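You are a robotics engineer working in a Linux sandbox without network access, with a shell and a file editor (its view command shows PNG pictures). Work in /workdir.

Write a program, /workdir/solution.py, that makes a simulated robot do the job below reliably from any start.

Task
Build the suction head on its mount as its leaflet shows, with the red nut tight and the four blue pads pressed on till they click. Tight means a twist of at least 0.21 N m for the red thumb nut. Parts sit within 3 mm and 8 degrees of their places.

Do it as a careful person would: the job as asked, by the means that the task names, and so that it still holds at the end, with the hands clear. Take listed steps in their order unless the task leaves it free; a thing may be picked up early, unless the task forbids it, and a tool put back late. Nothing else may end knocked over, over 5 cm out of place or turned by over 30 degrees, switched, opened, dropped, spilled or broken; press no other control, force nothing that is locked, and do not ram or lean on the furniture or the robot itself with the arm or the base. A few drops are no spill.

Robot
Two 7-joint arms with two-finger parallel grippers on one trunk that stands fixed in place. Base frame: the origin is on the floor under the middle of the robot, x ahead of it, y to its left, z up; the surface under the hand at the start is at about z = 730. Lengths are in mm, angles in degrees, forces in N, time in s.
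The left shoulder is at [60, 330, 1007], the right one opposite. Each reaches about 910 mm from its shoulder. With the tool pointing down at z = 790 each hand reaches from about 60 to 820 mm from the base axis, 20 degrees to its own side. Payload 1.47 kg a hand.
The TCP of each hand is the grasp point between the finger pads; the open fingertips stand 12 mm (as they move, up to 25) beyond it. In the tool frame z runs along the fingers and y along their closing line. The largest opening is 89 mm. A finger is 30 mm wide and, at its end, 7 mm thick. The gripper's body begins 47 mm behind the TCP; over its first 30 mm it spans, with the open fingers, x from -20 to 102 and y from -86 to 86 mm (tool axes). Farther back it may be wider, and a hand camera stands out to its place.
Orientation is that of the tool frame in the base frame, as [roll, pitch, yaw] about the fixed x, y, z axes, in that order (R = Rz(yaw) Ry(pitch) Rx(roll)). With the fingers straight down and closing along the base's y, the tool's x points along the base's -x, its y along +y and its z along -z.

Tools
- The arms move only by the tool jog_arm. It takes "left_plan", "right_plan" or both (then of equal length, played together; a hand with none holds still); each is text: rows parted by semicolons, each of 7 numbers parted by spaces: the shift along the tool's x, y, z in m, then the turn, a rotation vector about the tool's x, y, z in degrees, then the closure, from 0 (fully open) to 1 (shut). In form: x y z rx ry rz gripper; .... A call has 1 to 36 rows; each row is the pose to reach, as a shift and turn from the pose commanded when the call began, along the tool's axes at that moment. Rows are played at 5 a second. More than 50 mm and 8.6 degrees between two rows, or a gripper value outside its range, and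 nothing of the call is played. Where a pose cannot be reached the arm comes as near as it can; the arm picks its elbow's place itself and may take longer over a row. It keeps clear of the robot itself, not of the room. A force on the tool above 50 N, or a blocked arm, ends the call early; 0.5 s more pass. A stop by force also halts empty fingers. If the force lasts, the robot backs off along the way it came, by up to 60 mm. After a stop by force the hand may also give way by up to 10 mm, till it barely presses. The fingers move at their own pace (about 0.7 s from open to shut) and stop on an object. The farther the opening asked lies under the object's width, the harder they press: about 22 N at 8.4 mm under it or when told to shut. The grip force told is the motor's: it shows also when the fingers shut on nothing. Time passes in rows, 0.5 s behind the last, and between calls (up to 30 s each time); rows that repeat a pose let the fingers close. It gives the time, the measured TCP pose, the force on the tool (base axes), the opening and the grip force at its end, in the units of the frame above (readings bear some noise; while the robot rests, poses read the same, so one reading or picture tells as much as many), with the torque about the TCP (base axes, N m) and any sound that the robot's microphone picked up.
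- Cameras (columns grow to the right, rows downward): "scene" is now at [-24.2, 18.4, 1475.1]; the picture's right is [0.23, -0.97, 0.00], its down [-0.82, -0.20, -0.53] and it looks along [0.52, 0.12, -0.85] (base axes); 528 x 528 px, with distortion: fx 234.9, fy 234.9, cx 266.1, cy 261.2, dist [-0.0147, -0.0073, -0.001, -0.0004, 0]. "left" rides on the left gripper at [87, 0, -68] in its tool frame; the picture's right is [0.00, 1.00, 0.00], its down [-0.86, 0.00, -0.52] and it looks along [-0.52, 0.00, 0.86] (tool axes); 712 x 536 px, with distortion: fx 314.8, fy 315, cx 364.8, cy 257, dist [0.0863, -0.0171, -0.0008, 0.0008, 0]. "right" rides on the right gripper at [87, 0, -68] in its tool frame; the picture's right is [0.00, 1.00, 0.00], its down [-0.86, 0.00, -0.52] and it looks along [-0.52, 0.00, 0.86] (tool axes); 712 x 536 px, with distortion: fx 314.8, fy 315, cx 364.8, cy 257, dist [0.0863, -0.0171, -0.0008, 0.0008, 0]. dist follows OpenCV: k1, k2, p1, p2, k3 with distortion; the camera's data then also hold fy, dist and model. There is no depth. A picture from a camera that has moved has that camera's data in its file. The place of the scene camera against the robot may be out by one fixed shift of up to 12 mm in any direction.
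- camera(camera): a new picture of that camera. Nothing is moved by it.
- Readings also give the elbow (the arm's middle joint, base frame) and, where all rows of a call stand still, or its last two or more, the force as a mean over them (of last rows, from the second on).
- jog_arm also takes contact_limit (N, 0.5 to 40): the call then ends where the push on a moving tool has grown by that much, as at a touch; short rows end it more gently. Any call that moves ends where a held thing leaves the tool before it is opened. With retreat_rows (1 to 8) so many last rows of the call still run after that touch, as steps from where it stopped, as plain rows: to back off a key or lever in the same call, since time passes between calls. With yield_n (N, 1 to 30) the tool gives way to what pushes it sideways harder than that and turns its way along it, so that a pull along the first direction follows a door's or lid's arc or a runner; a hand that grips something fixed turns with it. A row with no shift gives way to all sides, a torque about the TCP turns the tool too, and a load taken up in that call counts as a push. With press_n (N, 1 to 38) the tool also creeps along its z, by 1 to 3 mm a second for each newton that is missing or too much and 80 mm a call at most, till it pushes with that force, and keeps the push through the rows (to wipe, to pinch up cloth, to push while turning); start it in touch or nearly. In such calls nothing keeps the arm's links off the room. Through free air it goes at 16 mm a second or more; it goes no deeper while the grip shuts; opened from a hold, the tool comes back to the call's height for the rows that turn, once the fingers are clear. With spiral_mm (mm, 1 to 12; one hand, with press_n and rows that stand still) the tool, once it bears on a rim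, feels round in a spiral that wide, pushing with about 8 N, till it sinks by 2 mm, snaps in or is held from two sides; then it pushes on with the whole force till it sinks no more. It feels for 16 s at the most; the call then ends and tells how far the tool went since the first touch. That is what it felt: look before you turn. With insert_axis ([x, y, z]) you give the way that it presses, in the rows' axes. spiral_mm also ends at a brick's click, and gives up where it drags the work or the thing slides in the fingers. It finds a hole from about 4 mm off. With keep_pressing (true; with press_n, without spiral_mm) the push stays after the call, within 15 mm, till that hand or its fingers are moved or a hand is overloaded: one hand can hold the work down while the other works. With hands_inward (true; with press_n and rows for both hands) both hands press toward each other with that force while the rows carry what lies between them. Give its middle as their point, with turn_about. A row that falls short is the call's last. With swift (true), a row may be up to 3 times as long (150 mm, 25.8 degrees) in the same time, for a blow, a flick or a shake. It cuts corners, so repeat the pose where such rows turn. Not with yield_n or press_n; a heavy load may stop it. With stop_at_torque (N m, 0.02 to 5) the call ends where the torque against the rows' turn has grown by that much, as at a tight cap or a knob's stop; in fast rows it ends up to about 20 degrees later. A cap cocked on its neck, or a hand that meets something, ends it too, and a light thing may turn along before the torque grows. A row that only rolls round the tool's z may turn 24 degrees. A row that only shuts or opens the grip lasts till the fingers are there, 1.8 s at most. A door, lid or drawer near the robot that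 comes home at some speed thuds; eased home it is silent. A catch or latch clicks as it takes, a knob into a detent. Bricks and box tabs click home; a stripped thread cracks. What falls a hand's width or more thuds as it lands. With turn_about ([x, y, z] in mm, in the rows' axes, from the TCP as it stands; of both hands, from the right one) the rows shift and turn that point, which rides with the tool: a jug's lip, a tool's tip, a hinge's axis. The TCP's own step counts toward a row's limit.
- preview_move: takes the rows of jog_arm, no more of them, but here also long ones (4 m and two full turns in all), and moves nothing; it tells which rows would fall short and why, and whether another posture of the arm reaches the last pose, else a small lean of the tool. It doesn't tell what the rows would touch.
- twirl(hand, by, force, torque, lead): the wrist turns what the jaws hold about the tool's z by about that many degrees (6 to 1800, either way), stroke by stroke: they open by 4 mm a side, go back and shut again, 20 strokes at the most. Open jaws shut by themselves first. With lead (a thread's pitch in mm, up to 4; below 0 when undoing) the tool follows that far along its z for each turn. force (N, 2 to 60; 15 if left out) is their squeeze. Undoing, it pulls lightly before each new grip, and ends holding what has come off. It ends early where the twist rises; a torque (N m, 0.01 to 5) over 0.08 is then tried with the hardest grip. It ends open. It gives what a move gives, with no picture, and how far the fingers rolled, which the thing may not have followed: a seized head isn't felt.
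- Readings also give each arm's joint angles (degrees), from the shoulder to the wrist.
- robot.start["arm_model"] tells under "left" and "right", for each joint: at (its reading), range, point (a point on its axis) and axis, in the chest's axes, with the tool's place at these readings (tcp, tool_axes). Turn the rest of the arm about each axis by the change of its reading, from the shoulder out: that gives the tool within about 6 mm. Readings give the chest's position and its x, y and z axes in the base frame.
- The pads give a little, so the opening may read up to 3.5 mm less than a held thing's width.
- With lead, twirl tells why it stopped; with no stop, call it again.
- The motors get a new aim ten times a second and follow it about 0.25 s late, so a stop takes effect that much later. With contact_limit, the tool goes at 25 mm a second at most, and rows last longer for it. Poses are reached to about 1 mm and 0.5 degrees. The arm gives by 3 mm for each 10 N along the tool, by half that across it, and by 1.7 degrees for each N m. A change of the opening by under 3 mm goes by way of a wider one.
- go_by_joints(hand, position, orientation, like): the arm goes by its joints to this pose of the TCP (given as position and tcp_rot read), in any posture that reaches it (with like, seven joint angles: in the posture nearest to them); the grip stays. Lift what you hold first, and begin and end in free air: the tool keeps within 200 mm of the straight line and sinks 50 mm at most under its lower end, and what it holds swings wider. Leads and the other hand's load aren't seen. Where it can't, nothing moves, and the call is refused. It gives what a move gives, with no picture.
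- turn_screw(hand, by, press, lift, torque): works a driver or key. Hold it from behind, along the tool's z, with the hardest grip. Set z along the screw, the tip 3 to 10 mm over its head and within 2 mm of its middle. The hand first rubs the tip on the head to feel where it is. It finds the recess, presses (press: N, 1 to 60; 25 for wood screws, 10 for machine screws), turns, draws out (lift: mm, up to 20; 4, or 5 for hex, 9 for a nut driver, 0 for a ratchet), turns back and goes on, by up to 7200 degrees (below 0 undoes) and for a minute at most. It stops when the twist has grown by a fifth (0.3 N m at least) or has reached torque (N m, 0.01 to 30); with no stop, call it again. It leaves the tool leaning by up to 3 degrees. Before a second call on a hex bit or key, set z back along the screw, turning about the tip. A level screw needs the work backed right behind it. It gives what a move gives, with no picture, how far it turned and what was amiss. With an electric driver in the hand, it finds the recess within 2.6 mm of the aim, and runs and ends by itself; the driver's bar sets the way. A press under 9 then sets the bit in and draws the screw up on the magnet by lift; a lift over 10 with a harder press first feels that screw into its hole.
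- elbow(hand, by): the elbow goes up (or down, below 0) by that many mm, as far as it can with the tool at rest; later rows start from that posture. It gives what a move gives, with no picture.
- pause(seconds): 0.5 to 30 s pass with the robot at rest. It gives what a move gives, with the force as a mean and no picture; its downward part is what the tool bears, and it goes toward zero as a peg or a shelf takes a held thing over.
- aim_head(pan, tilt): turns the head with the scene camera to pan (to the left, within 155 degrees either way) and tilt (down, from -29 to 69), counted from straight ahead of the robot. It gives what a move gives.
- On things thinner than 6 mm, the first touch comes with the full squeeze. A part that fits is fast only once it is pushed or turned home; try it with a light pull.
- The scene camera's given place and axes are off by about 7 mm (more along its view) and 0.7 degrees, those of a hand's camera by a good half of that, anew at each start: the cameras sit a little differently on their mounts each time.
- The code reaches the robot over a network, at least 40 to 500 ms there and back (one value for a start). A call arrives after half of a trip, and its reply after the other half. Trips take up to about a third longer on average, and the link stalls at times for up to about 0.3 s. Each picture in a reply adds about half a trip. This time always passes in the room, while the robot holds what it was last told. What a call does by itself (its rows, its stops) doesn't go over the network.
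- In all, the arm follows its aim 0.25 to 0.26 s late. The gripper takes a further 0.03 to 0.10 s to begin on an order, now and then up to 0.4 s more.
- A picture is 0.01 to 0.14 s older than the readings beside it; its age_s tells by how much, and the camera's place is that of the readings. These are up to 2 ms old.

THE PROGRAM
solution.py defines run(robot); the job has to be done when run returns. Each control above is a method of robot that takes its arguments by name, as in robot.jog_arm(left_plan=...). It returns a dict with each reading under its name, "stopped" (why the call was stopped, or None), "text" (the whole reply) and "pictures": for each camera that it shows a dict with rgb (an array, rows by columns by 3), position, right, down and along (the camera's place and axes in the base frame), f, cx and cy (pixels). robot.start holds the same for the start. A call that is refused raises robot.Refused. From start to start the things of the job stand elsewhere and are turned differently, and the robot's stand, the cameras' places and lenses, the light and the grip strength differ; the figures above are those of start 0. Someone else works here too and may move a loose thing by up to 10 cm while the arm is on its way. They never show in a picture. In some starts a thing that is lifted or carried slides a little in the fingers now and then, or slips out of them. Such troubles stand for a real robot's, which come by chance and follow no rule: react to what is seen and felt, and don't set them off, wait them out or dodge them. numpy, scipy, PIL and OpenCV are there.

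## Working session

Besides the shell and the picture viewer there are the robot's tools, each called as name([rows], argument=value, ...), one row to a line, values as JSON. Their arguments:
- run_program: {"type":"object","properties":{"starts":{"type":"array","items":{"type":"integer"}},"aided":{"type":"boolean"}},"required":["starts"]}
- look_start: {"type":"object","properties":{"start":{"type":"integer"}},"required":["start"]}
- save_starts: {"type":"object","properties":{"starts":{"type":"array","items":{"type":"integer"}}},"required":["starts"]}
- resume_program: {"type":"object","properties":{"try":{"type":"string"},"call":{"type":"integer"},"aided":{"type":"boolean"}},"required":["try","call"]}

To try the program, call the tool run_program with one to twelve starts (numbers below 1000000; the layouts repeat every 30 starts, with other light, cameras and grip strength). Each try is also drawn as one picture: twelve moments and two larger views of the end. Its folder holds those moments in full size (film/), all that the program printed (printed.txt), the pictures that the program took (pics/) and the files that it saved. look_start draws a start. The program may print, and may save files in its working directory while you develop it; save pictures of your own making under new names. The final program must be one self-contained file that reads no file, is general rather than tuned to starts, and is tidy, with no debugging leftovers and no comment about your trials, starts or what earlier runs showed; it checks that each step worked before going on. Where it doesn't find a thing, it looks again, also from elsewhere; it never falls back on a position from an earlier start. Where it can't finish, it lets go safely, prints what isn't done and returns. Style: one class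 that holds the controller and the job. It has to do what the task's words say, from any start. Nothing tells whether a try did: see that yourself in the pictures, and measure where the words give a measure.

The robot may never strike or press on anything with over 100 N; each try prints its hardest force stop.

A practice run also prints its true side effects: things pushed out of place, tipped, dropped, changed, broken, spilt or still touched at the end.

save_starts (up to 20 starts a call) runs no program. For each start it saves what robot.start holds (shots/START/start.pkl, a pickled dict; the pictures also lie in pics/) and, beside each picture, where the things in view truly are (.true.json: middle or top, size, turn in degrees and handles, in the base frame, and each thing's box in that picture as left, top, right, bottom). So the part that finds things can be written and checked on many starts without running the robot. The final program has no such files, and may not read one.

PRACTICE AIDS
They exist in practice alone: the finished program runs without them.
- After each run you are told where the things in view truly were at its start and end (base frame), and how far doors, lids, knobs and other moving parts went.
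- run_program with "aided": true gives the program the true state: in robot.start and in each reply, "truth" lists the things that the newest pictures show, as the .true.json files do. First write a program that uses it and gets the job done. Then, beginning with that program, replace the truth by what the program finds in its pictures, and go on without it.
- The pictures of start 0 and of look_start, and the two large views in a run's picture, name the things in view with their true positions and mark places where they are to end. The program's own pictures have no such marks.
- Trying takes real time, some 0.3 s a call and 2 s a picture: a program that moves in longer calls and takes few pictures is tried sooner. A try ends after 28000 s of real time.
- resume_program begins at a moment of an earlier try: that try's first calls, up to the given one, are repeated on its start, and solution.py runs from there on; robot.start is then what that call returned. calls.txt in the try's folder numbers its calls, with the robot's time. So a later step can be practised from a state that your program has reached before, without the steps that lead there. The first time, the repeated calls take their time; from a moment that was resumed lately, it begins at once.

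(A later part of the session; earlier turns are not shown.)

```bash
cd /workdir; cat dev/src/e_job*
```

```text
    # ------------------------------------------------------------------ taking stock

    def wanted(self):
        """The kinds of the parts still to be built in, one entry a part."""
        return ORDER[len(self.built):]

    def missing(self, kind):
        """Whether fewer loose parts of a kind are known than are still needed."""
        return sum(part.kind == kind for part in self.parts) < self.wanted().count(kind)

    def others(self, part):
        return [other for other in self.parts + self.built if other is not part]

    def survey(self, sideways=0.0):
        """Looks over the bench with both hands, and lists the loose parts and the boards."""
        for hand in HANDS:
            self.rise(hand, TRAVEL + 40)
        self.overview = []
        for ahead in (320, 460, 600):
            self.move(*[self.goal(hand, [ahead + sideways / 2, (175 + sideways) * side, TABLE + 280], sideways / 3 * side, 17)
                        for hand, side in zip(HANDS, (1, -1))], opening=89, hold=2)
            self.overview += [self.look(hand) for hand in HANDS]
        if self.mount is None:
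            self.mount = next((part for part in self.detect(self.overview, ["mount"]) if part.score > 0.7), None)
            if self.mount is None:
                return
        self.leaflet = self.leaflet or self.find_leaflet(self.overview)
        wanted = self.wanted()
        found = [part for part in self.detect(self.overview, sorted(set(wanted))) if 35 < self.apart(part, self.mount) < 520]
        self.parts = [part for kind in sorted(set(wanted)) for part in [p for p in found if p.kind == kind][:wanted.count(kind)]]
        wood = []
        for view in self.overview:
            colours, valid, places = self.from_above(view, self.mount.place + UP * 8, 400, 4.0)
            mask = self.tinted("wood", cv2.cvtColor(colours / 255, cv2.COLOR_RGB2HSV)) & valid & (self.before_leaflet(places) > 10)
            wood.append(cv2.morphologyEx(mask.astype(np.uint8), cv2.MORPH_OPEN, np.ones((5, 5))))
        self.boards = places[::2, ::2][np.any(wood, axis=0)[::2, ::2]]

    def take_stock(self):
        """Surveys, from other places if need be, till the mount and all parts are found."""
        for sideways in (0.0, 70.0, -45.0):
            self.survey(sideways)
            if self.mount is not None and len(self.parts) == len(self.wanted()):
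                break
        if self.mount is None:
            raise Setback("the mount was not found")
        if self.area is None:
            self.area = cv2.convexHull(np.array([part.place[:2] for part in [self.mount, *self.parts]], np.float32))

    def calibrate(self, hand):
        """Finds, once, how the camera truly sits on the hand, from views all round the mount."""
        if hand in self.mounts:
            return
        views = [view for view in self.overview if view.hand == hand]
        bearing = self.bearing(hand, self.mount.place)
        for wrist, tilt in ((-115, 0), (-55, 32), (0, -8), (55, 32), (115, 0)):
            axes = tool_axes(bearing + wrist, tilt)
            sight = axes @ [-0.42, 0, 0.91]
            lens = axes @ self.cameras[hand].place
            place = self.mount.place - lens + sight * (TRAVEL - 15 + lens[2] - TABLE) / sight[2]
            self.travel(self.within_reach(hand, place, bearing + wrist, tilt))
            views.append(self.look(hand))
        mount = Record(kind="mount", place=self.mount.place.copy(), axes=self.mount.axes)
        parts = [mount] + [part for part in self.parts if part.axes[2, 2] > 0.99]
        spreads = [(8, 8, 5 if part.kind in RESTS else 0.15, 0.01, 0.01, 0.01 if part.kind in TINTS else 4) for part in parts]
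        self.fit(parts, views, spreads, (14, 12, 10, 8, 6, 4, 3, 2, 2), calibrate=hand)
        if mount.score < 0.7:
            self.cameras[hand].error = np.zeros(7)
            raise Setback(f"the {hand} camera could not be calibrated")
        self.mount = self.mounts[hand] = mount

    def confirm(self, part, hand, yaw):
        """Takes a close look at a part; tells whether it and its neighbours are still as they were listed."""
        self.travel(self.within_reach(hand, np.r_[self.middle(part)[:2], TRAVEL], yaw, 0), opening=GRIPS[part.kind][0] + 18)
        view = self.look(hand)
        found = [new for new in self.detect([view], sorted(set(self.wanted()))) if 35 < self.apart(new, self.mount) < 520]
        unseen, strays, unchanged = list(self.parts), [], False
        for new in found:
            old = next((old for old in unseen if old.kind == new.kind and self.apart(old, new) < 15), None)
            if old is None:
                strays.append(new)
                continue
            unseen = [other for other in unseen if other is not old]
            if old is part:
                unchanged = self.apart(old, new) < 12 and abs(old.axes[2, 2] - new.axes[2, 2]) < 0.3
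                if part.kind == "cross":
                    new.axes = turn("z", heading(old.axes[:, 0]) + wrap(heading(new.axes[:, 0]) - heading(old.axes[:, 0]), 90))
                old.place, old.axes = new.place, old.axes if part.kind == "coupling" else new.axes
        gone = [part] if any(old is part for old in unseen) else []
        for new in (new for new in strays if new.score > 0.65):
            alike = [old for old in unseen if old.kind == new.kind and self.apart(old, new) < 130]
            if self.missing(new.kind):
                self.parts.append(new)
            elif alike:
                gone.append(min(alike, key=lambda old: (old is not part, self.apart(old, new))))
                self.parts.append(new)
                unchanged = False
        self.parts = [old for old in self.parts if not any(old is other for other in gone)]
        return unchanged

    # ------------------------------------------------------------------ handling parts

    def pick(self, part, goal):
        """Grips a part and lifts it; tells whether it is held as planned."""
        hand, width = goal.hand, GRIPS[part.kind][0]
        self.move(self.goal(hand, goal.place, goal.yaw, goal.tilt, height=max(goal.place[2] + 35, TRAVEL if abs(goal.tilt) > 1 else 0)), hold=0)
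        if abs(goal.tilt) > 1:
            self.move(self.goal(hand, height=goal.place[2] + 35), hold=0)
        if not self.settle(goal, within=0.8) or self.move(goal, step=4, limit=6):
            raise Setback(f"the fingers met something on the way to the {part.kind}")
        reading = self.grip(hand, 0)
        if part.kind == "coupling" and width - 3 < reading < 1.5 * width + 1:
            # Fingers that rest on the square's corners stand wider than on its flats.
            skew = np.degrees(np.arcsin(min(reading / width / np.sqrt(2), 1))) - 45 if reading > width + 0.7 else 0
            before = getattr(part, "skew", 90.0)
            part.skew = np.copysign(skew, before if skew < abs(before) else -before)
            part.axes = turn("z", goal.yaw + part.skew)
            if skew:
                self.grip(hand, width + 18)
                return False
        if abs(reading - width) > 3:
            raise Setback(f"the fingers did not close on the {part.kind}")
        now = self.pose(hand)
        self.held = self.hold(part, now, reading)
        self.held.offset[1] -= ((self.middle(part) - now.place) @ now.axes)[1]
        self.parts = [other for other in self.parts if other is not part]
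        self.rise(hand, now.place[2] + 20, step=8)
        return True

    def carried(self):
        """The held part, where it now is."""
        now = self.pose(self.held.hand)
        return Record(kind=self.held.kind, place=now.place + now.axes @ self.held.offset, axes=now.axes @ self.held.axes)

    def check_hold(self):
        """Measures how the part sits in the fingers, and gives the picture."""
        view, now, fits = self.look(self.held.hand), self.pose(self.held.hand), []
        for ahead, down, pivot in ((0, 0, 0), (0, 6, 0), (6, 0, 0), (-6, 0, 0), (0, 0, 14), (0, 0, -14), (0, 12, 0)):
            part, swing = self.carried(), Rotation.from_rotvec(now.axes[:, 1] * np.radians(pivot)).as_matrix()
            pinch = now.place + now.axes[:, 2] * (fingertip(self.held.width) - GRIPS[part.kind][2])
            part.place, part.axes = pinch + swing @ (part.place - pinch) + now.axes @ [ahead, 0, down], swing @ part.axes
            self.fit([part], [view], [(3, 1, 3, 0.3, 2, 2 if part.kind == "cross" else 0.01)], (16, 12, 8, 6, 4, 3, 2, 2), now.axes)
            fits.append(part)
            if part.score > 0.62:
                break
        part = max(fits, key=lambda part: part.score + 0.08 * (part is fits[0]))
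        if part.score > 0.4:
            self.held.offset, self.held.axes = (part.place - now.place) @ now.axes, now.axes.T @ part.axes
        return view

    def release(self):
        """Lets go of the held part and lifts the hand clear of it."""
        self.ease(self.held.hand)
        held, self.held = self.held, None
        self.grip(held.hand, held.width + 15)
        self.rise(held.hand, self.pose(held.hand).place[2] + 25, step=10)

    def free_spots(self, near):
        """Bare places on the bench from which a part can be built in later, nearest first."""
        room = 0
        for view in self.overview:
            colours, valid, places = self.from_above(view, self.mount.place, 400, 2.5)
            bare = valid & (cv2.Canny(cv2.medianBlur(colours.astype(np.uint8), 5), 60, 90) == 0)
            room = np.maximum(room, 2.5 * cv2.distanceTransform(bare.astype(np.uint8), cv2.DIST_L2, 5))
        radius = 68 if self.held.kind == "cross" else max(r for r, _ in PROFILES[self.held.kind])
        spots = places[::6, ::6][room[::6, ::6] > radius + 10] * [1, 1, 0] + UP * TABLE
        columns = self.columns(self.parts)
        gaps = (np.linalg.norm(spots[:, None, :2] - columns[:, :2], axis=2) - columns[:, 2]).min(axis=1) - radius
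        ranked = []
        for spot, gap in zip(spots, gaps):
            inside = cv2.pointPolygonTest(self.area, tuple(spot[:2]), True)
            distance = np.linalg.norm((spot - self.mount.place)[:2])
            if gap > 12 and inside > -15 and distance > 135 and any(
                    self.stretch(hand, spot + UP * (TRAVEL - TABLE), tool_axes(0, 0)) < 605 for hand in self.builders()):
                cramped = max(0, 45 - gap) * 5 + max(0, 130 - self.before_leaflet(spot)) * 4 + max(0, 170 - distance) * 2
                ranked.append((np.linalg.norm((spot - near)[:2]) + cramped, spot))
        return [spot for _, spot in sorted(ranked, key=lambda pair: pair[0])]

    def set_down(self):
        """Puts the held part on a bare place, as near to upright as the wrist allows."""
        held, hand = self.held, self.held.hand
        self.rise(hand)
        self.check_hold()
        tilt = np.clip(self.upright_tilt(held), -30, 60)
        for spot in self.free_spots(self.pose(hand).place)[:60]:
            goals = []
            for yaw in range(0, 360, 15):
                axes = tool_axes(yaw, tilt)
                part = Record(kind=held.kind, place=axes @ held.offset, axes=axes @ held.axes)
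                goals.append(self.goal(hand, spot - np.r_[self.middle(part)[:2], self.lowest(part)], yaw, tilt))
            goal = self.best_pose(goals, held.width, held.width + 15, self.parts + self.built)
            if goal:
                break
        else:
            goal = self.goal(hand, held.pose.place, held.pose.yaw, held.pose.tilt)
        self.travel(self.goal(hand, goal.place, goal.yaw, goal.tilt, height=max(TRAVEL, goal.place[2] + 105)))
        self.move(self.goal(hand, height=goal.place[2] + 35), hold=0)
        self.move(self.goal(hand, height=goal.place[2] + 5), step=5, limit=5)
        self.move(self.goal(hand, height=goal.place[2] - 4), step=2, limit=3)
        part = self.carried()
        if abs(part.axes[2, 2]) > 0.9:
            part.axes = turn("z", heading(part.axes[:, 0]))
            part.place[2] = TABLE
        self.parts.append(part)
        self.release()
        return part

    def fetch(self, part, aside=False):
        """Picks up this part, or its like, ready to be built in; or only moves it aside.

        A part that cannot go straight onto the mount from where it lies is first set down anew.
        """
        kind = part.kind
        for _ in range(12):
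            if not any(part is other for other in self.parts):
                if aside:
                    return
                part = self.choose(kind)
            direct = None if aside else self.plan_grasp(part, self.others(part), True)
            goal = direct or self.plan_grasp(part, self.others(part), False)
            if goal is None:
                raise Setback(f"the {kind} cannot be gripped where it is")
            if goal.hand not in self.mounts:
                self.calibrate(goal.hand)
                continue
            if not self.confirm(part, goal.hand, goal.yaw):
                continue
            yaw = goal.yaw
            if kind == "cross":
                yaw += wrap(heading(part.axes[:, 0]) + 45 - yaw, 90)
            elif abs(part.axes[2, 2]) < 0.9:
                yaw += wrap(heading(part.axes[:, 2]) - yaw, 180)
            if self.pick(part, self.grasp(part, goal.hand, yaw, goal.tilt)):
                if direct:
                    return
                part = self.set_down()
                if aside:
                    return
        raise Setback(f"the {kind} could not be picked up")

    def choose(self, kind):
        """The loose part of a kind that is best taken next."""
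        if self.missing(kind):
            self.take_stock()
        alike = sorted((part for part in self.parts if part.kind == kind), key=lambda part: self.apart(part, self.mount))
        if not alike:
            raise Setback(f"no {kind} was found")
        return next((part for direct in (True, False) for part in alike if self.plan_grasp(part, self.others(part), direct)), alike[0])

    def make_way(self):
        """Moves aside the parts that the growing stack would put out of the fingers' reach."""
        step, cross = len(self.built), ORDER.index("cross")
        for part in list(self.parts):
            if step <= cross and part.kind != ORDER[step] and self.apart(part, self.mount) < 170:
                own = len(ORDER) - 1 - ORDER[::-1].index(part.kind)
                stack = [self.seated(coming) for coming in range(own if step == cross else min(own, cross))]
                staying = [other for other in self.parts if other is not part and other.kind in ORDER[own:]]
                now, later = self.plan_grasp(part, self.others(part), False), self.plan_grasp(part, stack + staying, False, margin=4)
                if now and (later is None or abs(later.tilt) > max(abs(now.tilt), 8)):
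                    self.fetch(part, aside=True)
```

```bash
cd /workdir; cat dev/src/f_build*; echo ------; cat dev/dbg.py dev/rundbg.py dev/run.py dev/mk.py dev/offline.py; cat /tmp/sub.py
```

```text
    # ------------------------------------------------------------------ building

    def seated(self, step, hand=None):
        """The part of a step as it is to sit, by one hand's measure."""
        kind, height, _ = STEPS[step]
        base = self.mounts.get(hand, self.mount)
        place = base.place
        if kind == "pad":
            base = next((part for part in self.built if part.kind == "cross"), base)
            place = base.place + base.axes @ NIPPLES[step - ORDER.index("pad")]
        return Record(kind=kind, place=np.r_[place[:2], TABLE + height], axes=base.axes)

    def hover(self, hand, yaw, tilt=0.0):
        """Goes to where the camera sees the whole stack."""
        height = TRAVEL + 30 * (len(self.built) >= ORDER.index("pad"))
        self.travel(self.within_reach(hand, np.r_[self.mount.place[:2], height], yaw, tilt))

    def insert(self, seat, feelers):
        """Lowers the held part onto its seat. Where it meets a rim, it tries the next shift and turn."""
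        hand, slide = seat.hand, STEPS[len(self.built)][2]
        level = slide
        for shift, twist in feelers:
            self.settle(self.goal(hand, seat.place + shift + UP * (level + 2), seat.yaw + twist, seat.tilt))
            level, before = self.pose(hand).place[2] - seat.place[2], np.inf
            while level < before - 4:
                self.move(self.goal(hand, height=seat.place[2] - 5), step=3.0 if level > 30 else 1.6, limit=4)
                level, before = self.pose(hand).place[2] - seat.place[2], level
                if level < min(5.0, slide / 2):
                    return True
                self.aims[hand].place = self.pose(hand).place + 0.12 * np.array(self.state[hand + "_contact_force"])
        self.move(self.goal(hand, height=seat.place[2] + slide + 8), step=4, hold=0)
        return False

    def put_on(self):
        """Takes the held part to its seat, and lets go of it there."""
        hand, kind = self.held.hand, self.held.kind
        seat = self.plan_seat(self.held) or self.aims[hand]
        for radius, count in ((0.0, 1), (1.0, 5), (2.0, 9)):
            self.hover(hand, seat.yaw, seat.tilt)
            view = self.check_hold()
            if kind == "pad":
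                self.fit([self.built[ORDER.index("cross")]], [view], [(1, 1, 0.3, 0.2, 0.2, 4)])
            seat, self.clicked = self.plan_seat(self.held), False
            if seat is None:
                raise Setback(f"the {kind} cannot be put on as it is held")
            feelers = [(shift, 0.0) for shift in [np.zeros(3), *circle(radius, 0, count)]]
            if kind in KEYED:
                feelers[1:1] = [(np.zeros(3), side * (3.0 + 2.5 * radius)) for side in (1, -1)]
            now = self.pose(hand)
            if np.linalg.norm((now.place - seat.place)[:2]) > 3 or abs(now.yaw - seat.yaw) > 10:
                self.move(self.goal(hand, seat.place, seat.yaw, seat.tilt, height=TRAVEL))
            if self.insert(seat, feelers):
                break
        else:
            raise Setback(f"the {kind} would not go onto its seat")
        if kind == "pad" and not self.clicked:
            self.move(self.goal(hand, self.pose(hand).place, height=seat.place[2] - 8), step=1.2, limit=8)
        self.placed = True
        self.release()

    def working_hand(self):
        """The hand that is nearest to the present seat, of those that reach it."""
        hand = min(self.builders(), key=lambda hand: np.linalg.norm(self.pose(hand).place - self.mount.place))
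        self.calibrate(hand)
        return hand

    def inspect(self):
        """How far above its seat the part of the present step is seen, or None if it is not there."""
        hand = self.working_hand()
        for wrist in (None, 60, -60):
            bearing = self.bearing(hand, self.mount.place)
            self.hover(hand, np.clip(self.aims[hand].yaw, bearing - 110, bearing + 110) if wrist is None else bearing + wrist)
            view, target, fits = self.look(hand), self.seated(len(self.built), hand), []
            for above in (0.0, 8.0):
                part = Record(kind=target.kind, place=target.place + UP * above, axes=target.axes)
                self.fit([part], [view], [(1, 1, 4, 0.01, 0.01, 3 if part.kind == "cross" else 0.01)])
                fits.append(part)
            part = max(fits, key=lambda part: part.score)
            if part.score > 0.45 and self.apart(part, target) < 3.5 and part.place[2] > target.place[2] - 4:
                return part.place[2] - target.place[2]
        return None

    def tighten(self):
        """Runs the nut down its thread, till the wrist feels well over the twist asked for."""
        hand = self.working_hand()
        nut = self.seated(len(self.built), hand)
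        goal = self.grasp(nut, hand, self.bearing(hand, nut.place), 0)
        height = goal.place[2] + THREAD / 2
        if np.linalg.norm((self.pose(hand).place - goal.place)[:2]) > 5:
            self.travel(self.goal(hand, goal.place, goal.yaw, 0, height=TRAVEL))
        self.move(self.goal(hand, goal.place, goal.yaw, 0, height=height + 25), opening=GRIPS["nut"][0] + 16, hold=0)
        for torque in (0.3, 0.3, 0.3, 0.3, 0.26, 0.24):
            if not self.settle(self.goal(hand, goal.place, height=height), within=0.6):
                raise Setback("the fingers met something on the way to the nut")
            self.state = self.robot.twirl(hand=hand, by=1800, lead=PITCH, torque=torque)
            self.aims[hand], self.openings[hand] = self.goal(hand, goal.place), self.state[hand + "_grip_width"]
            self.aims[hand].yaw, height = self.pose(hand).yaw, max(self.pose(hand).place[2], goal.place[2])
            if "torque asked" in self.state["text"]:
                return
        raise Setback("the nut did not get tight")

    def push_home(self):
        """Presses the pad on its nipple with the shut fingertips."""
        hand = self.working_hand()
        top = self.seated(len(self.built), hand).place + UP * (PROFILES["pad"][-1][1] + fingertip(0))
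        self.travel(self.goal(hand, top, self.bearing(hand, top), 0, height=TRAVEL), opening=0)
        self.settle(self.goal(hand, top + UP * 13), within=1.0)
        for force in (6, 12):
            if not self.clicked:
                self.move(self.goal(hand, top - UP * 12), step=1.5, limit=force)
        self.ease(hand)
        self.rise(hand, step=10)

    def build_step(self):
        """Builds in the next part of the leaflet, and checks that it sits."""
        kind = ORDER[len(self.built)]
        if not self.placed:
            self.make_way()
            self.fetch(self.choose(kind))
            self.put_on()
        if kind == "nut":
            self.tighten()
        if kind == "pad" and not self.clicked:
            self.push_home()
        gap = self.inspect()
        if gap is None:
            self.take_stock()
            self.placed = self.missing(kind)
        if not self.placed or gap is not None and gap > 4:
            raise Setback(f"the {kind} is not on its seat")
        self.built.append(self.seated(len(self.built)))
        self.placed = False

    def free_hands(self):
        """Lifts the hands clear of the work, and sets down what they hold."""
        if self.held:
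            self.rise(self.held.hand, step=10)
            self.set_down()
        for hand in HANDS:
            if self.pose(hand).place[2] < TRAVEL - 10:
                self.grip(hand, max(self.openings[hand], self.state[hand + "_grip_width"] + 8))
                self.rise(hand, step=10)

    def recover(self):
        """Finds out how things stand after a setback."""
        self.free_hands()
        if not self.placed:
            self.survey()
        if self.mount is None or self.area is None:
            self.take_stock()
        if not self.placed and self.missing(ORDER[len(self.built)]):
            self.placed, self.clicked = self.inspect() is not None, False

    def build(self):
        """Does the whole job, going on after setbacks, and says what is left undone."""
        setbacks = 0
        while self.wanted() and setbacks < 12:
            try:
                if setbacks > self.recovered:
                    self.recover()
                    self.recovered = setbacks
                if self.mount is None:
                    self.take_stock()
                self.build_step()
            except (Setback, self.robot.Refused) as trouble:
                setbacks += 1
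                self.say(f"Setback: {trouble}")
        for _ in range(3):
            try:
                self.free_hands()
                for hand in HANDS:
                    self.rise(hand)
                    self.move(self.parking(hand), hold=0)
                break
            except (Setback, self.robot.Refused) as trouble:
                self.say(f"Setback: {trouble}")
        self.say("Not done: " + ", ".join(self.wanted()) if self.wanted() else "The suction head is built.")

    @staticmethod
    def say(text):
        print(text)
------
import pickle,time,traceback
np.set_printoptions(precision=2,suppress=True,linewidth=200)
LOG=open('log.txt','w')
def log(*a):
    print(*a,file=LOG,flush=True)
class Spy:
    def __init__(s,r):
        s.r=r; s.start=r.start; s.Refused=r.Refused; s.n=0; s.last=r.start; s.truth=r.start.get('truth')
        if not all(h in (r.start.get('pictures') or {}) for h in HANDS):
            s.start=dict(r.start,pictures={h:r.camera(camera=h)['pictures'][h] for h in HANDS})
    def __getattr__(s,name):
        def call(**kw):
            s.n+=1; L=getattr(s.r,name)(**kw)
            if 'truth' in L: s.truth=L['truth']
            if name=='camera':
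                pickle.dump({'pictures':{h:{k:v for k,v in p.items() if k!='rgb'} for h,p in L['pictures'].items()},'truth':L.get('truth'),'last':{k:v for k,v in s.last.items() if k not in('pictures','truth','text')},'err':{h:c.error.copy() for h,c in s.b.cameras.items()},'cams':{h:vars(c).copy() for h,c in s.b.cameras.items()}},open(f'v{s.n:03d}.pkl','wb'))
                log(f'{s.n} camera',kw['camera']); return L
            if name=='preview_move': return L
            s.last=L
            hs=[h for h in HANDS if h+'_plan' in kw or kw.get('hand')==h]
            x=[l[:150] for l in L['text'].split('\n') if not l.startswith(('left_','right_','chest','head','t:')) and 'joints allow' not in l]
            for h in hs:
                p=s.b.aims[h]
                log(f"{s.n} {name[:3]} {h[0]} t{L['t']} at",L[h+'_position'],'err',(np.array(L[h+'_position'])+UP*s.b.cameras[h].error[6]-p.place).round(1),f'y{p.yaw:.0f} t{p.tilt:.0f}','j7',L[h+'_joint angles'][6],'F',L[h+'_contact_force'],'w',L[h+'_grip_width'],*([f"lim{kw['contact_limit']}"] if 'contact_limit' in kw else []),*x)
            return L
        return call
def pp(p): return f"{p.kind} {p.place.round(2)} yaw {heading(p.axes[:,0]):.1f} lean {np.degrees(np.arccos(np.clip(p.axes[2,2],-1,1))):.1f} s{getattr(p,'score',-1):.2f}"
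class Debug(Builder):
    def __init__(s,robot):
        spy=Spy(robot); spy.b=s; super().__init__(spy)
    def tru(s,kind,near):
        T=s.robot.truth or []; T=T.get('things',[]) if isinstance(T,dict) else T
        name={'nut':'red thumb','filter':'white filter','seal':'orange seal','pad':'suction pad'}.get(kind,kind)
        T=sorted([t for t in T if name in t['name']],key=lambda t:np.linalg.norm(np.array(t['centre'])-near))[:1]
        return [(t['centre'],t['yaw'],t['tilt']) for t in T]
    def survey(s,*a):
        super().survey(*a); log('SURVEY',s.mount and pp(s.mount),s.leaflet and (s.leaflet.foot,heading(s.leaflet.away),s.leaflet.ends),len(s.boards)); [log('   ',pp(p),s.tru(p.kind,p.place)) for p in s.parts]
    def calibrate(s,h):
        try: super().calibrate(h)
        finally: e=s.cameras[h].error; log('CALIB',h,e[:3],np.degrees(e[3:6]),e[6:],pp(s.mount))
    def confirm(s,part,hand,yaw):
        a=pp(part); r=super().confirm(part,hand,yaw); log('CONFIRM',r,a,'->',pp(part),s.tru(part.kind,part.place),len(s.parts)); return r
    def detect(s,views,kinds):
        F=super().detect(views,kinds)
        if len(views)==1: log('   seen',[f'{p.kind} {p.place[0]:.0f},{p.place[1]:.0f},{p.place[2]:.0f} {p.score:.2f}'+('' if p.axes[2,2]>.99 else f' up{p.axes[2,2]:.1f}') for p in F])
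        return F
    def fit(s,parts,*a,**k):
        super().fit(parts,*a,**k); s.lastfit=parts[0]
    def check_hold(s):
        o=s.held.offset.copy(); v=super().check_hold(); c=s.carried()
        log('HOLD',s.held.kind,o,'->',s.held.offset,f'tilt {s.upright_tilt(s.held):.1f} score {s.lastfit.score:.2f}','mid',s.middle(c),s.tru(c.kind,c.place)); return v
    def inspect(s):
        r=super().inspect(); t=s.seated(len(s.built)); log('INSPECT',r if r is None else round(r,1),pp(s.lastfit),'want',t.place,s.tru(t.kind,t.place)); return r
    def insert(s,seat,feelers):
        n=s.robot.n; r=super().insert(seat,feelers); log('INSERT',s.held.kind,r,'calls',s.robot.n-n,'rel',s.pose(seat.hand).place-seat.place,'clicked',s.clicked); return r
    def build_step(s):
        k=s.wanted()[0]; log('STEP',len(s.built),k,'t',s.state['t']); super().build_step()
    def set_down(s):
        p=super().set_down(); log('SETDOWN',pp(p)); return p
    def say(s,*a): log('##',f't{s.state["t"]:.0f} step{len(s.built)}',*a)
def run(robot):
    b=Debug(robot)
    try: b.build()
    except Exception: log('## CRASH',traceback.format_exc())
    print(''.join(l[:230]+('' if len(l)<=230 else '\n') for l in open('log.txt') if l.startswith('##') or l.startswith('  File') or 'Error' in l))
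def run(robot):
    Builder(robot).build()
import glob,sys
src=''.join(open(f).read() for f in sorted(glob.glob('/workdir/dev/src/*.py')))
for f in sys.argv[1:]: src+='\n\n'+open(f).read()
open('/workdir/solution.py','w').write(src); compile(src,'solution.py','exec'); print(len(src.split('\n')),'lines')
import sys,pickle,glob,importlib.util,numpy as np,cv2
sys.path.insert(0,'/workdir/dev')
from mont import mont
np.set_printoptions(precision=2,suppress=True,linewidth=190)
src=open('/workdir/dev/src/a_head.py').read()+'class Builder:\n'+''.join(open(f).read() for f in sorted(glob.glob('/workdir/dev/src/[b-c]_*.py')))
exec(compile(src,'src','exec'))
class Off(Builder):
    def __init__(s,err=None):
        s.shapes=s.make_shapes(); s.leaflet=None; s.parts=[]; s.mount=None; s.built=[]
        s.cameras={h:Record(given=Rotation.from_euler('xyz',[-31.13,0,90],degrees=True).as_matrix(),place=np.array([86.6,0,-67.3]),error=np.zeros(7)) for h in HANDS}
        if err:
            for h,e in err.items(): s.cameras[h].error=np.r_[e[:3],np.radians(e[3:]),0]
    def load(s,f):
        r=pickle.load(open(f,'rb')); h=list(r['pictures'])[0]
        v=s.make_view(h,r['pictures'][h],r['last']); v.name=f; v.truth=r.get('truth'); return v
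    def draw(s,v,parts,half=None,k=3):
        im=np.ascontiguousarray(v.image[...,::-1].astype(np.uint8))
        o=np.zeros(2)
        if half:
            p=parts[0]; c=s.project(v,(p.place+p.axes[:,2]*PROFILES[p.kind][-1][1]/2)[None])[0].round(); o=c-half
            im=cv2.getRectSubPix(im,(2*half+1,2*half+1),tuple(c))
        im=cv2.resize(im,None,fx=k,fy=k,interpolation=cv2.INTER_CUBIC)
        for p in parts:
            P,uv,n,_=s.outline(v,p)
            if len(P)==0: continue
            e,ok=s.find_edges(v,p.kind,uv,n,2)
            for q,a,b in zip(uv,e,ok): cv2.circle(im,tuple(((q-o+.5)*k*16).astype(int).tolist()),20,(0,255,0) if b and abs(a)<1 else (255,0,255),-1,cv2.LINE_AA,4)
        return im[::-1,::-1]
CAM0={'left':[0.58,-3.77,0.54,0.11,0.13,-0.09],'right':[2.93,1.29,-6.39,-0.13,0.13,-0.17]}
def part(kind,place,yaw=0): return Record(kind=kind,place=np.array(place,float),axes=turn('z',yaw))
KIT=['coupling','seal','filter','sleeve','cross','nut','pad']
import os
def shot(run,n):
    """(Off, view) of camera call n of a try"""
    d=f'/workdir/runs/{run}'
    ns=sorted(int(os.path.basename(f)[1:-4]) for f in glob.glob(d+'/v*.pkl'))
    pics=sorted((f for f in glob.glob(d+'/pics/*.png') if not os.path.basename(f).startswith('000') and 'scene' not in f),key=lambda f:int(os.path.basename(f).split('_')[0]))
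    r=pickle.load(open(f'{d}/v{n:03d}.pkl','rb')); h=list(r['pictures'])[0]; f=pics[len(pics)-len(ns)+ns.index(n)]; assert h in f,(f,h)
    o=Off(); o.cameras={k:Record(**c) for k,c in r['cams'].items()}
    for k in o.cameras: o.cameras[k].error=r['err'][k]
    v=o.make_view(h,dict(r['pictures'][h],rgb=cv2.imread(f)[...,::-1]),r['last']); v.truth=r.get('truth'); v.name=f; v.last=r['last']
    if 'mem' in r: vars(o).update(r['mem'])
    return o,v
def raw(v): return np.ascontiguousarray(v.image[...,::-1].astype(np.uint8))
def sub(f,a,b,n=1):
    s=open(f).read(); assert s.count(a)>=1,(f,a); open(f,'w').write(s.replace(a,b) if n==0 else s.replace(a,b,n))
def meth(f,name,new):
    s=open(f).read(); i=s.index(f'    def {name}(')
    if s[:i].endswith('    @staticmethod\n'): i-=len('    @staticmethod\n')
    import re
    m=re.search(r'\n\n(?=    (def |@|# ---))',s[i+20:]); j=i+20+m.end() if m else len(s)
    open(f,'w').write(s[:i]+new.rstrip('\n')+('\n\n' if new else '')+s[j:])
P='/workdir/dev/src/'
H=P+'a_head.py'; I=P+'a_init.py'; B=P+'b_see.py'; C=P+'c_find.py'; D=P+'d_move.py'; J=P+'e_job.py'; F=P+'f_build.py'
```

```bash
cd /workdir; ls runs | tail -8; grep -v '^[0-9]' runs/017_start49/log.txt | grep -v '^   seen\|^CALIB' | cut -c1-220
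```

```text
013_start41
014_start0
015_start0
016_start0
017_start42
017_start44
017_start49
017_start65
SURVEY mount [552.16 -66.37 729.99] yaw 90.1 lean 0.0 s0.99 (array([738.16, -66.37, 729.99]), np.float64(0.0), (np.int64(-280), np.int64(205))) 274
    coupling [540.58  40.7  730.  ] yaw -2.0 lean 0.0 s0.94 [([533.0, 35.0, 773.0], -66.0, 0)]
    cross [ 567.54 -251.14  729.99] yaw 50.6 lean 0.0 s1.00 [([561.0, -257.0, 741.0], 51.0, 0)]
    filter [662.49 120.14 730.  ] yaw 0.1 lean 0.0 s0.96 [([656.0, 114.0, 745.0], -70.0, 0)]
    nut [298.06 128.31 730.  ] yaw -0.0 lean 0.0 s0.98 [([292.0, 122.0, 737.0], -55.0, 0)]
    pad [366.88 -81.16 730.  ] yaw -0.0 lean 0.0 s1.00 [([363.0, -89.0, 743.0], -97.0, 0)]
    pad [631.45 -55.27 730.  ] yaw -0.0 lean 0.0 s0.97 [([630.0, -61.0, 743.0], 28.0, 0)]
    pad [487.47 -62.06 730.  ] yaw -0.0 lean 0.0 s0.96 [([485.0, -69.0, 743.0], -107.0, 0)]
    pad [ 352.54 -190.27  757.  ] yaw 0.0 lean 180.0 s0.92 [([346.0, -196.0, 743.0], 45.0, 180)]
    seal [388.93 152.1  738.  ] yaw -0.0 lean 0.0 s0.96 [([386.0, 148.0, 748.0], -82.0, 0)]
    seal [399.8   61.78 738.  ] yaw -0.0 lean 0.0 s0.76 [([399.0, 59.0, 748.0], -82.0, 0)]
    sleeve [517.84 147.69 730.  ] yaw 0.0 lean 0.0 s0.97 [([511.0, 142.0, 745.0], 175.0, 0)]
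STEP 0 coupling t 15.0
CONFIRM False coupling [533.58  35.24 729.92] yaw -5.1 lean 0.0 s0.88 -> coupling [533.58  35.24 729.92] yaw -5.1 lean 0.0 s0.88 [([533.0, 35.0, 773.0], -66.0, 0)] 10
SURVEY mount [545.25 -72.05 729.95] yaw 90.0 lean 0.0 s0.97 (array([738.16, -66.37, 729.99]), np.float64(0.0), (np.int64(-280), np.int64(205))) 276
    coupling [537.43  40.87 730.  ] yaw -0.3 lean 0.0 s0.94 [([533.0, 35.0, 773.0], -66.0, 0)]
    cross [ 561.79 -256.88  730.  ] yaw 50.6 lean 0.0 s1.00 [([561.0, -257.0, 741.0], 51.0, 0)]
    filter [655.83 113.87 730.  ] yaw 0.5 lean 0.0 s0.99 [([656.0, 114.0, 745.0], -70.0, 0)]
    nut [291.78 122.13 730.  ] yaw -0.0 lean 0.0 s0.98 [([292.0, 122.0, 737.0], -55.0, 0)]
    pad [366.75 -80.91 730.  ] yaw 0.0 lean 0.0 s1.00 [([363.0, -89.0, 743.0], -97.0, 0)]
    pad [487.2  -61.79 730.  ] yaw -0.0 lean 0.0 s0.99 [([485.0, -69.0, 743.0], -107.0, 0)]
    pad [632.8  -54.39 730.  ] yaw -0.0 lean 0.0 s0.99 [([630.0, -61.0, 743.0], 28.0, 0)]
    pad [ 346.04 -196.45  757.  ] yaw 0.0 lean 180.0 s0.92 [([346.0, -196.0, 743.0], 45.0, 180)]
    seal [389.09 151.5  738.  ] yaw -0.0 lean 0.0 s0.96 [([386.0, 148.0, 748.0], -82.0, 0)]
    seal [401.72  60.5  738.  ] yaw 0.0 lean 0.0 s0.84 [([399.0, 59.0, 748.0], -82.0, 0)]
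    sleeve [511.12 141.71 730.  ] yaw 0.0 lean 0.0 s0.97 [([511.0, 142.0, 745.0], 175.0, 0)]
CONFIRM True coupling [533.5   35.34 729.86] yaw 1.3 lean 0.0 s0.89 -> coupling [533.97  35.4  730.  ] yaw 1.3 lean 0.0 s0.89 [([533.0, 35.0, 773.0], -66.0, 0)] 11
CONFIRM False coupling [533.97  35.4  730.  ] yaw 16.3 lean 0.0 s0.89 -> coupling [533.97  35.4  730.  ] yaw 16.3 lean 0.0 s0.89 [([533.0, 36.0, 773.0], -66.0, 0)] 10
SURVEY mount [545.11 -72.12 729.83] yaw 90.0 lean 0.0 s0.97 (array([738.16, -66.37, 729.99]), np.float64(0.0), (np.int64(-280), np.int64(205))) 259
    coupling [533.54  35.95 730.  ] yaw 0.8 lean 0.0 s0.94 [([533.0, 36.0, 773.0], -66.0, 0)]
    cross [ 561.37 -257.03  730.  ] yaw 50.7 lean 0.0 s1.00 [([561.0, -257.0, 741.0], 51.0, 0)]
    filter [656.12 114.04 730.  ] yaw -0.4 lean 0.0 s0.93 [([656.0, 114.0, 745.0], -70.0, 0)]
    nut [291.87 122.48 730.  ] yaw -0.0 lean 0.0 s1.00 [([292.0, 122.0, 737.0], -55.0, 0)]
    pad [362.75 -88.96 730.  ] yaw -0.0 lean 0.0 s1.00 [([363.0, -89.0, 743.0], -97.0, 0)]
    pad [630.22 -61.15 730.  ] yaw -0.0 lean 0.0 s0.97 [([630.0, -61.0, 743.0], 28.0, 0)]
    pad [484.76 -68.94 730.  ] yaw -0.0 lean 0.0 s0.96 [([485.0, -69.0, 743.0], -107.0, 0)]
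    pad [ 346.17 -196.1   757.  ] yaw 0.0 lean 180.0 s0.92 [([346.0, -196.0, 743.0], 45.0, 180)]
    seal [386.58 148.24 745.8 ] yaw 0.0 lean 0.0 s0.96 [([386.0, 148.0, 748.0], -82.0, 0)]
    seal [399.53  55.96 738.  ] yaw 0.0 lean 0.0 s0.78 [([399.0, 59.0, 748.0], -82.0, 0)]
    sleeve [510.79 141.76 730.  ] yaw -0.0 lean 0.0 s0.94 [([511.0, 142.0, 745.0], 175.0, 0)]
CONFIRM True coupling [533.54  35.95 730.  ] yaw 0.8 lean 0.0 s0.94 -> coupling [533.81  35.69 730.  ] yaw 0.8 lean 0.0 s0.94 [([533.0, 36.0, 773.0], -66.0, 0)] 11
## t171 step0 Setback: the fingers did not close on the coupling
SURVEY mount [545.11 -72.12 729.83] yaw 90.0 lean 0.0 s0.97 (array([738.16, -66.37, 729.99]), np.float64(0.0), (np.int64(-280), np.int64(205))) 259
    coupling [474.08  59.12 729.99] yaw -2.3 lean 0.0 s0.96 [([474.0, 59.0, 773.0], -64.0, 0)]
    cross [ 561.38 -257.01  730.  ] yaw 50.6 lean 0.0 s1.00 [([561.0, -257.0, 741.0], 51.0, 0)]
    filter [655.72 114.42 730.  ] yaw 0.6 lean 0.0 s0.97 [([656.0, 114.0, 745.0], -70.0, 0)]
    nut [291.87 122.44 730.  ] yaw -0.0 lean 0.0 s0.98 [([292.0, 122.0, 737.0], -55.0, 0)]
    pad [362.21 -88.79 730.  ] yaw 0.0 lean 0.0 s1.00 [([363.0, -89.0, 743.0], -97.0, 0)]
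    pad [484.84 -68.69 730.  ] yaw -0.0 lean 0.0 s0.97 [([485.0, -69.0, 743.0], -107.0, 0)]
    pad [630.19 -60.98 730.  ] yaw -0.0 lean 0.0 s0.96 [([630.0, -61.0, 743.0], 28.0, 0)]
    pad [ 346.22 -196.23  757.  ] yaw 0.0 lean 180.0 s0.92 [([346.0, -196.0, 743.0], 45.0, 180)]
    seal [386.25 148.25 745.8 ] yaw 0.0 lean 0.0 s0.96 [([386.0, 148.0, 748.0], -82.0, 0)]
    seal [399.06  56.06 738.  ] yaw 0.0 lean 0.0 s0.76 [([399.0, 59.0, 748.0], -82.0, 0)]
    sleeve [511.03 142.45 730.  ] yaw 0.0 lean 0.0 s0.97 [([511.0, 142.0, 745.0], 175.0, 0)]
STEP 0 coupling t 187.6
CONFIRM True pad [484.84 -68.69 730.  ] yaw -0.0 lean 0.0 s0.97 -> pad [484.83 -68.91 730.  ] yaw -0.0 lean 0.0 s0.97 [([485.0, -69.0, 743.0], -107.0, 0)] 11
HOLD pad [ 0.49  0.09 36.14] -> [-0.01  0.11 36.58] tilt -0.7 score 0.68 mid [483.74 -68.56 866.07] [([484.0, -69.0, 867.0], -107.0, 0)]
SETDOWN pad [325.33 -21.38 730.  ] yaw 45.0 lean 0.0 s-1.00
CONFIRM False coupling [474.08  59.12 729.99] yaw -2.3 lean 0.0 s0.96 -> coupling [474.08  59.12 729.99] yaw -2.3 lean 0.0 s0.96 [([474.0, 59.0, 773.0], -64.0, 0)] 10
SURVEY mount [545.11 -72.12 729.83] yaw 90.0 lean 0.0 s0.97 (array([738.16, -66.37, 729.99]), np.float64(0.0), (np.int64(-280), np.int64(205))) 260
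    coupling [474.05  59.79 730.  ] yaw 0.1 lean 0.0 s0.95 [([474.0, 59.0, 773.0], -64.0, 0)]
    cross [ 561.79 -257.    730.  ] yaw 50.7 lean 0.0 s1.00 [([561.0, -257.0, 741.0], 51.0, 0)]
    filter [655.71 114.28 730.  ] yaw 0.6 lean 0.0 s0.96 [([656.0, 114.0, 745.0], -70.0, 0)]
    nut [291.81 122.63 730.  ] yaw -0.0 lean 0.0 s0.98 [([292.0, 122.0, 737.0], -55.0, 0)]
    pad [361.96 -89.19 730.  ] yaw -0.0 lean 0.0 s1.00 [([363.0, -89.0, 743.0], -97.0, 0)]
    pad [325.62 -21.   730.  ] yaw -0.0 lean 0.0 s1.00 [([326.0, -21.0, 743.0], -62.0, 0)]
    pad [630.34 -61.52 730.  ] yaw -0.0 lean 0.0 s0.96 [([630.0, -61.0, 743.0], 28.0, 0)]
    pad [ 346.   -196.15  757.  ] yaw 0.0 lean 180.0 s0.92 [([346.0, -196.0, 743.0], 45.0, 180)]
    seal [386.62 148.45 745.8 ] yaw 0.0 lean 0.0 s1.00 [([386.0, 148.0, 748.0], -82.0, 0)]
    seal [399.44  55.95 738.  ] yaw 0.0 lean 0.0 s0.86 [([399.0, 59.0, 748.0], -82.0, 0)]
    sleeve [510.96 142.28 730.  ] yaw 0.0 lean 0.0 s0.97 [([511.0, 142.0, 745.0], 175.0, 0)]
CONFIRM False coupling [474.05  59.79 730.  ] yaw 0.1 lean 0.0 s0.95 -> coupling [474.05  59.79 730.  ] yaw 0.1 lean 0.0 s0.95 [([474.0, 59.0, 773.0], -64.0, 0)] 10
SURVEY mount [545.11 -72.12 729.83] yaw 90.0 lean 0.0 s0.97 (array([738.16, -66.37, 729.99]), np.float64(0.0), (np.int64(-280), np.int64(205))) 268
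    coupling [474.32  58.98 730.  ] yaw 0.2 lean 0.0 s0.96 [([474.0, 59.0, 773.0], -64.0, 0)]
    cross [ 561.5  -257.24  730.  ] yaw 50.7 lean 0.0 s1.00 [([561.0, -257.0, 741.0], 51.0, 0)]
    filter [655.85 114.27 730.  ] yaw -1.0 lean 0.0 s0.94 [([656.0, 114.0, 745.0], -70.0, 0)]
    nut [291.8  122.26 730.  ] yaw -0.0 lean 0.0 s0.98 [([292.0, 122.0, 737.0], -55.0, 0)]
    pad [362.54 -88.7  730.  ] yaw -0.0 lean 0.0 s1.00 [([363.0, -89.0, 743.0], -97.0, 0)]
    pad [325.99 -21.03 730.  ] yaw 0.0 lean 0.0 s1.00 [([326.0, -21.0, 743.0], -62.0, 0)]
    pad [630.29 -61.13 730.  ] yaw -0.0 lean 0.0 s0.97 [([630.0, -61.0, 743.0], 28.0, 0)]
    pad [ 346.03 -196.25  757.  ] yaw 0.0 lean 180.0 s0.92 [([346.0, -196.0, 743.0], 45.0, 180)]
    seal [386.47 148.26 745.8 ] yaw -0.0 lean 0.0 s0.96 [([386.0, 148.0, 748.0], -82.0, 0)]
    seal [399.39  55.94 738.  ] yaw 0.0 lean 0.0 s0.86 [([399.0, 59.0, 748.0], -82.0, 0)]
    sleeve [511.01 142.23 730.  ] yaw 0.0 lean 0.0 s0.94 [([511.0, 142.0, 745.0], 175.0, 0)]
CONFIRM True coupling [474.32  58.98 730.  ] yaw 0.2 lean 0.0 s0.96 -> coupling [474.37  59.87 729.99] yaw 0.2 lean 0.0 s0.96 [([474.0, 59.0, 773.0], -64.0, 0)] 11
HOLD coupling [-0.84 -0.02 86.65] -> [-1.37 -0.09 87.15] tilt 4.1 score 0.72 mid [544.4  -71.03 812.97] [([544.0, -71.0, 847.0], -90.0, 0)]
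INSERT coupling True calls 3 rel [1.09 0.33 0.52] clicked False
INSPECT -0.4 coupling [545.09 -71.49 741.64] yaw 90.0 lean 0.0 s0.97 want [545.11 -72.12 742.  ] [([545.0, -72.0, 785.0], -90.0, 0)]
STEP 1 seal t 318.8
CONFIRM True seal [399.39  55.94 738.  ] yaw 0.0 lean 0.0 s0.86 -> seal [399.1   59.33 745.8 ] yaw -0.0 lean 0.0 s0.86 [([399.0, 59.0, 748.0], -82.0, 0)] 10
HOLD seal [-0.38  0.   20.25] -> [-0.71  0.23 20.44] tilt -0.0 score 0.88 mid [545.31 -71.68 872.01] [([546.0, -71.0, 873.0], -157.0, 1)]
INSERT seal True calls 11 rel [0.61 0.44 1.81] clicked False
INSPECT -1.8 seal [545.36 -71.88 760.77] yaw 90.0 lean 0.0 s0.80 want [545.11 -72.12 761.8 ] [([546.0, -72.0, 764.0], -157.0, 0)]
STEP 2 filter t 368.0
CONFIRM True filter [655.85 114.27 730.  ] yaw -1.0 lean 0.0 s0.94 -> filter [655.9  113.87 730.  ] yaw 0.6 lean 0.0 s0.94 [([656.0, 114.0, 745.0], -70.0, 0)] 9
HOLD filter [-0.31  0.05 35.62] -> [-1.    0.1  35.19] tilt -0.0 score 0.19 mid [544.34 -71.78 869.62] [([544.0, -72.0, 869.0], -56.0, 0)]
INSERT filter True calls 4 rel [ 0.73 -0.33  0.53] clicked False
INSPECT 0.4 filter [545.86 -72.69 767.38] yaw 90.0 lean 0.0 s0.85 want [545.11 -72.12 766.7 ] [([546.0, -73.0, 782.0], -55.0, 0)]
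STEP 3 sleeve t 409.0
CONFIRM True sleeve [511.01 142.23 730.  ] yaw 0.0 lean 0.0 s0.94 -> sleeve [510.69 142.18 730.  ] yaw 0.0 lean 0.0 s0.94 [([511.0, 142.0, 745.0], 175.0, 0)] 8
## t425 step3 Setback: the sleeve slipped out of the fingers
SURVEY mount [545.11 -72.12 729.83] yaw 90.0 lean 0.0 s0.97 (array([738.16, -66.37, 729.99]), np.float64(0.0), (np.int64(-280), np.int64(205))) 316
    cross [ 561.26 -257.09  730.  ] yaw 50.6 lean 0.0 s1.00 [([561.0, -257.0, 741.0], 51.0, 0)]
    nut [291.97 122.71 730.  ] yaw -0.0 lean 0.0 s0.98 [([292.0, 122.0, 737.0], -55.0, 0)]
    pad [362.69 -88.93 730.  ] yaw 0.0 lean 0.0 s1.00 [([363.0, -89.0, 743.0], -97.0, 0)]
    pad [326.05 -21.39 730.  ] yaw 0.0 lean 0.0 s1.00 [([326.0, -21.0, 743.0], -62.0, 0)]
    pad [630.07 -60.15 730.  ] yaw -0.0 lean 0.0 s0.99 [([630.0, -61.0, 743.0], 28.0, 0)]
    pad [ 346.29 -196.12  757.  ] yaw 0.0 lean 180.0 s0.91 [([346.0, -196.0, 743.0], 45.0, 180)]
    seal [386.64 148.32 745.8 ] yaw 0.0 lean 0.0 s0.94 [([386.0, 148.0, 748.0], -82.0, 0)]
    sleeve [530.   170.95 730.  ] yaw 0.0 lean 0.0 s1.00 [([530.0, 171.0, 745.0], 163.0, 0)]
STEP 3 sleeve t 436.8
CONFIRM True sleeve [530.   170.95 730.  ] yaw 0.0 lean 0.0 s1.00 -> sleeve [529.95 171.41 730.  ] yaw -0.0 lean 0.0 s1.00 [([530.0, 171.0, 745.0], 163.0, 0)] 8
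HOLD sleeve [ 0.07 -0.   34.62] -> [-0.21  0.04 34.4 ] tilt 0.7 score 0.26 mid [544.95 -72.35 870.47] [([545.0, -72.0, 870.0], 148.0, 0)]
INSERT sleeve True calls 6 rel [-0.71 -0.09  0.62] clicked False
INSPECT 1.4 sleeve [545.23 -72.23 768.07] yaw 90.0 lean 0.0 s0.61 want [545.11 -72.12 766.7 ] [([545.0, -72.0, 782.0], 148.0, 0)]
STEP 4 seal t 485.9
CONFIRM True seal [386.64 148.32 745.8 ] yaw 0.0 lean 0.0 s0.94 -> seal [386.57 148.35 745.8 ] yaw -0.0 lean 0.0 s0.94 [([386.0, 148.0, 748.0], -82.0, 0)] 7
HOLD seal [-0.49  0.   20.32] -> [-0.38  0.14 19.99] tilt -0.2 score 0.90 mid [544.76 -71.09 872.33] [([545.0, -71.0, 873.0], -37.0, 1)]
INSERT seal True calls 4 rel [-0.21 -0.18  1.33] clicked False
INSPECT 0.6 seal [545.54 -72.75 797.45] yaw 90.0 lean 0.0 s0.94 want [545.11 -72.12 796.7 ] [([545.0, -73.0, 799.0], -37.0, 0)]
STEP 5 cross t 521.7
CONFIRM True cross [ 561.26 -257.09  730.  ] yaw 50.6 lean 0.0 s1.00 -> cross [ 561.47 -257.05  729.98] yaw 50.6 lean 0.0 s1.00 [([561.0, -257.0, 741.0], 51.0, 0)] 6
HOLD cross [ 0.33  0.02 23.17] -> [-0.69  0.   23.65] tilt 0.2 score 0.91 mid [544.81 -73.07 872.15] [([545.0, -73.0, 878.0], 90.0, 0)]
INSERT cross True calls 4 rel [-0.63 -0.15 -0.3 ] clicked False
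INSPECT -0.6 cross [545.46 -72.01 801.28] yaw 90.3 lean 0.0 s0.99 want [545.11 -72.12 801.7 ] [([545.0, -72.0, 813.0], 90.0, 0)]
STEP 6 nut t 564.4
CONFIRM True nut [291.97 122.71 730.  ] yaw -0.0 lean 0.0 s0.98 -> nut [291.61 122.   730.  ] yaw -0.0 lean 0.0 s0.98 [([292.0, 122.0, 737.0], -55.0, 0)] 5
HOLD nut [ 0.92  0.   28.75] -> [ 0.39  0.   29.15] tilt -0.8 score 0.72 mid [545.19 -71.46 867.05] [([546.0, -71.0, 868.0], -85.0, 1)]
INSERT nut True calls 2 rel [-0.61  0.34 -1.  ] clicked False
INSPECT -0.1 nut [545.49 -71.89 813.48] yaw 90.0 lean 0.0 s0.96 want [545.11 -72.12 813.6 ] [([545.0, -72.0, 821.0], -142.0, 0)]
STEP 7 pad t 767.5
CONFIRM True pad [630.07 -60.15 730.  ] yaw -0.0 lean 0.0 s0.99 -> pad [630.11 -60.96 730.  ] yaw 0.0 lean 0.0 s0.99 [([630.0, -61.0, 743.0], 28.0, 0)] 4
HOLD pad [ 3.96  0.05 35.73] -> [ 4.69  0.43 35.56] tilt -8.4 score 0.63 mid [545.9  -73.73 897.18] [([546.0, -73.0, 898.0], 58.0, 1)]
INSERT pad True calls 6 rel [-0.08  0.39 -0.31] clicked True
INSPECT 0.7 pad [545.5  -17.44 814.31] yaw 89.6 lean 0.1 s0.96 want [545.58 -17.95 813.6 ] [([545.0, -18.0, 827.0], 58.0, 0)]
STEP 8 pad t 805.5
CONFIRM True pad [362.69 -88.93 730.  ] yaw 0.0 lean 0.0 s1.00 -> pad [362.34 -88.59 730.  ] yaw -0.0 lean 0.0 s1.00 [([363.0, -89.0, 743.0], -97.0, 0)] 3
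HOLD pad [ 0.05 -0.   36.15] -> [ 0.    0.22 36.66] tilt -0.2 score 0.62 mid [544.62 -72.91 897.29] [([545.0, -73.0, 898.0], -112.0, 1)]
INSERT pad True calls 2 rel [-0.07  0.02 -0.61] clicked True
INSPECT -0.9 pad [491.31 -71.49 813.29] yaw 90.1 lean 0.1 s0.90 want [491.2  -71.81 813.6 ] [([491.0, -71.0, 827.0], -112.0, 0)]
STEP 9 pad t 837.9
CONFIRM True pad [326.05 -21.39 730.  ] yaw 0.0 lean 0.0 s1.00 -> pad [325.76 -21.72 730.  ] yaw -0.0 lean 0.0 s1.00 [([326.0, -21.0, 743.0], -62.0, 0)] 2
HOLD pad [-0.46  0.02 35.95] -> [-0.6   0.01 36.59] tilt -0.7 score 0.74 mid [546.09 -72.96 897.35] [([546.0, -72.0, 898.0], -47.0, 0)]
INSERT pad True calls 3 rel [-0.03 -0.1  -0.64] clicked True
INSPECT -1.0 pad [ 545.27 -125.82  813.06] yaw 90.0 lean 0.2 s0.94 want [ 545.18 -125.75  813.6 ] [([545.0, -126.0, 827.0], -47.0, 0)]
STEP 10 pad t 873.5
CONFIRM True pad [ 346.29 -196.12  757.  ] yaw 0.0 lean 180.0 s0.91 -> pad [ 346.   -196.39  757.  ] yaw -0.0 lean 180.0 s0.91 [([346.0, -196.0, 743.0], 45.0, 180)] 1
HOLD pad [-3.82  0.08  7.08] -> [-5.29  0.09  9.48] tilt 148.6 score 0.36 mid [ 343.52 -197.81  872.25] [([346.0, -197.0, 874.0], 46.0, 179)]
SETDOWN pad [ 327.86 -150.79  746.23] yaw -122.0 lean 88.6 s-1.00
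CONFIRM True pad [ 327.86 -150.79  746.23] yaw -122.0 lean 88.6 s-1.00 -> pad [ 326.29 -149.12  741.11] yaw -27.1 lean 78.2 s-1.00 [([337.0, -155.0, 743.0], 101.0, 71)] 1
HOLD pad [-14.67   0.    29.48] -> [-15.82   0.09  30.53] tilt 48.8 score 0.81 mid [ 336.51 -154.35  874.59] [([337.0, -154.0, 873.0], 102.0, 72)]
SETDOWN pad [ 340.04 -157.29  730.  ] yaw -30.2 lean 0.0 s-1.00
CONFIRM True pad [ 340.04 -157.29  730.  ] yaw -30.2 lean 0.0 s-1.00 -> pad [ 342.58 -158.67  730.  ] yaw -0.0 lean 0.0 s-1.00 [([342.0, -159.0, 743.0], 129.0, 0)] 1
HOLD pad [ 0.05  0.05 35.95] -> [-0.23  0.14 36.34] tilt 0.4 score 0.64 mid [544.82 -72.75 897.31] [([545.0, -73.0, 898.0], 129.0, 0)]
INSERT pad True calls 4 rel [-0.16 -0.11 -0.49] clicked True
INSPECT 0.0 pad [599.44 -71.44 814.02] yaw 89.9 lean 0.2 s0.96 want [599.34 -71.72 813.6 ] [([599.0, -71.0, 827.0], 130.0, 0)]
## t985 step11 The suction head is built.
```

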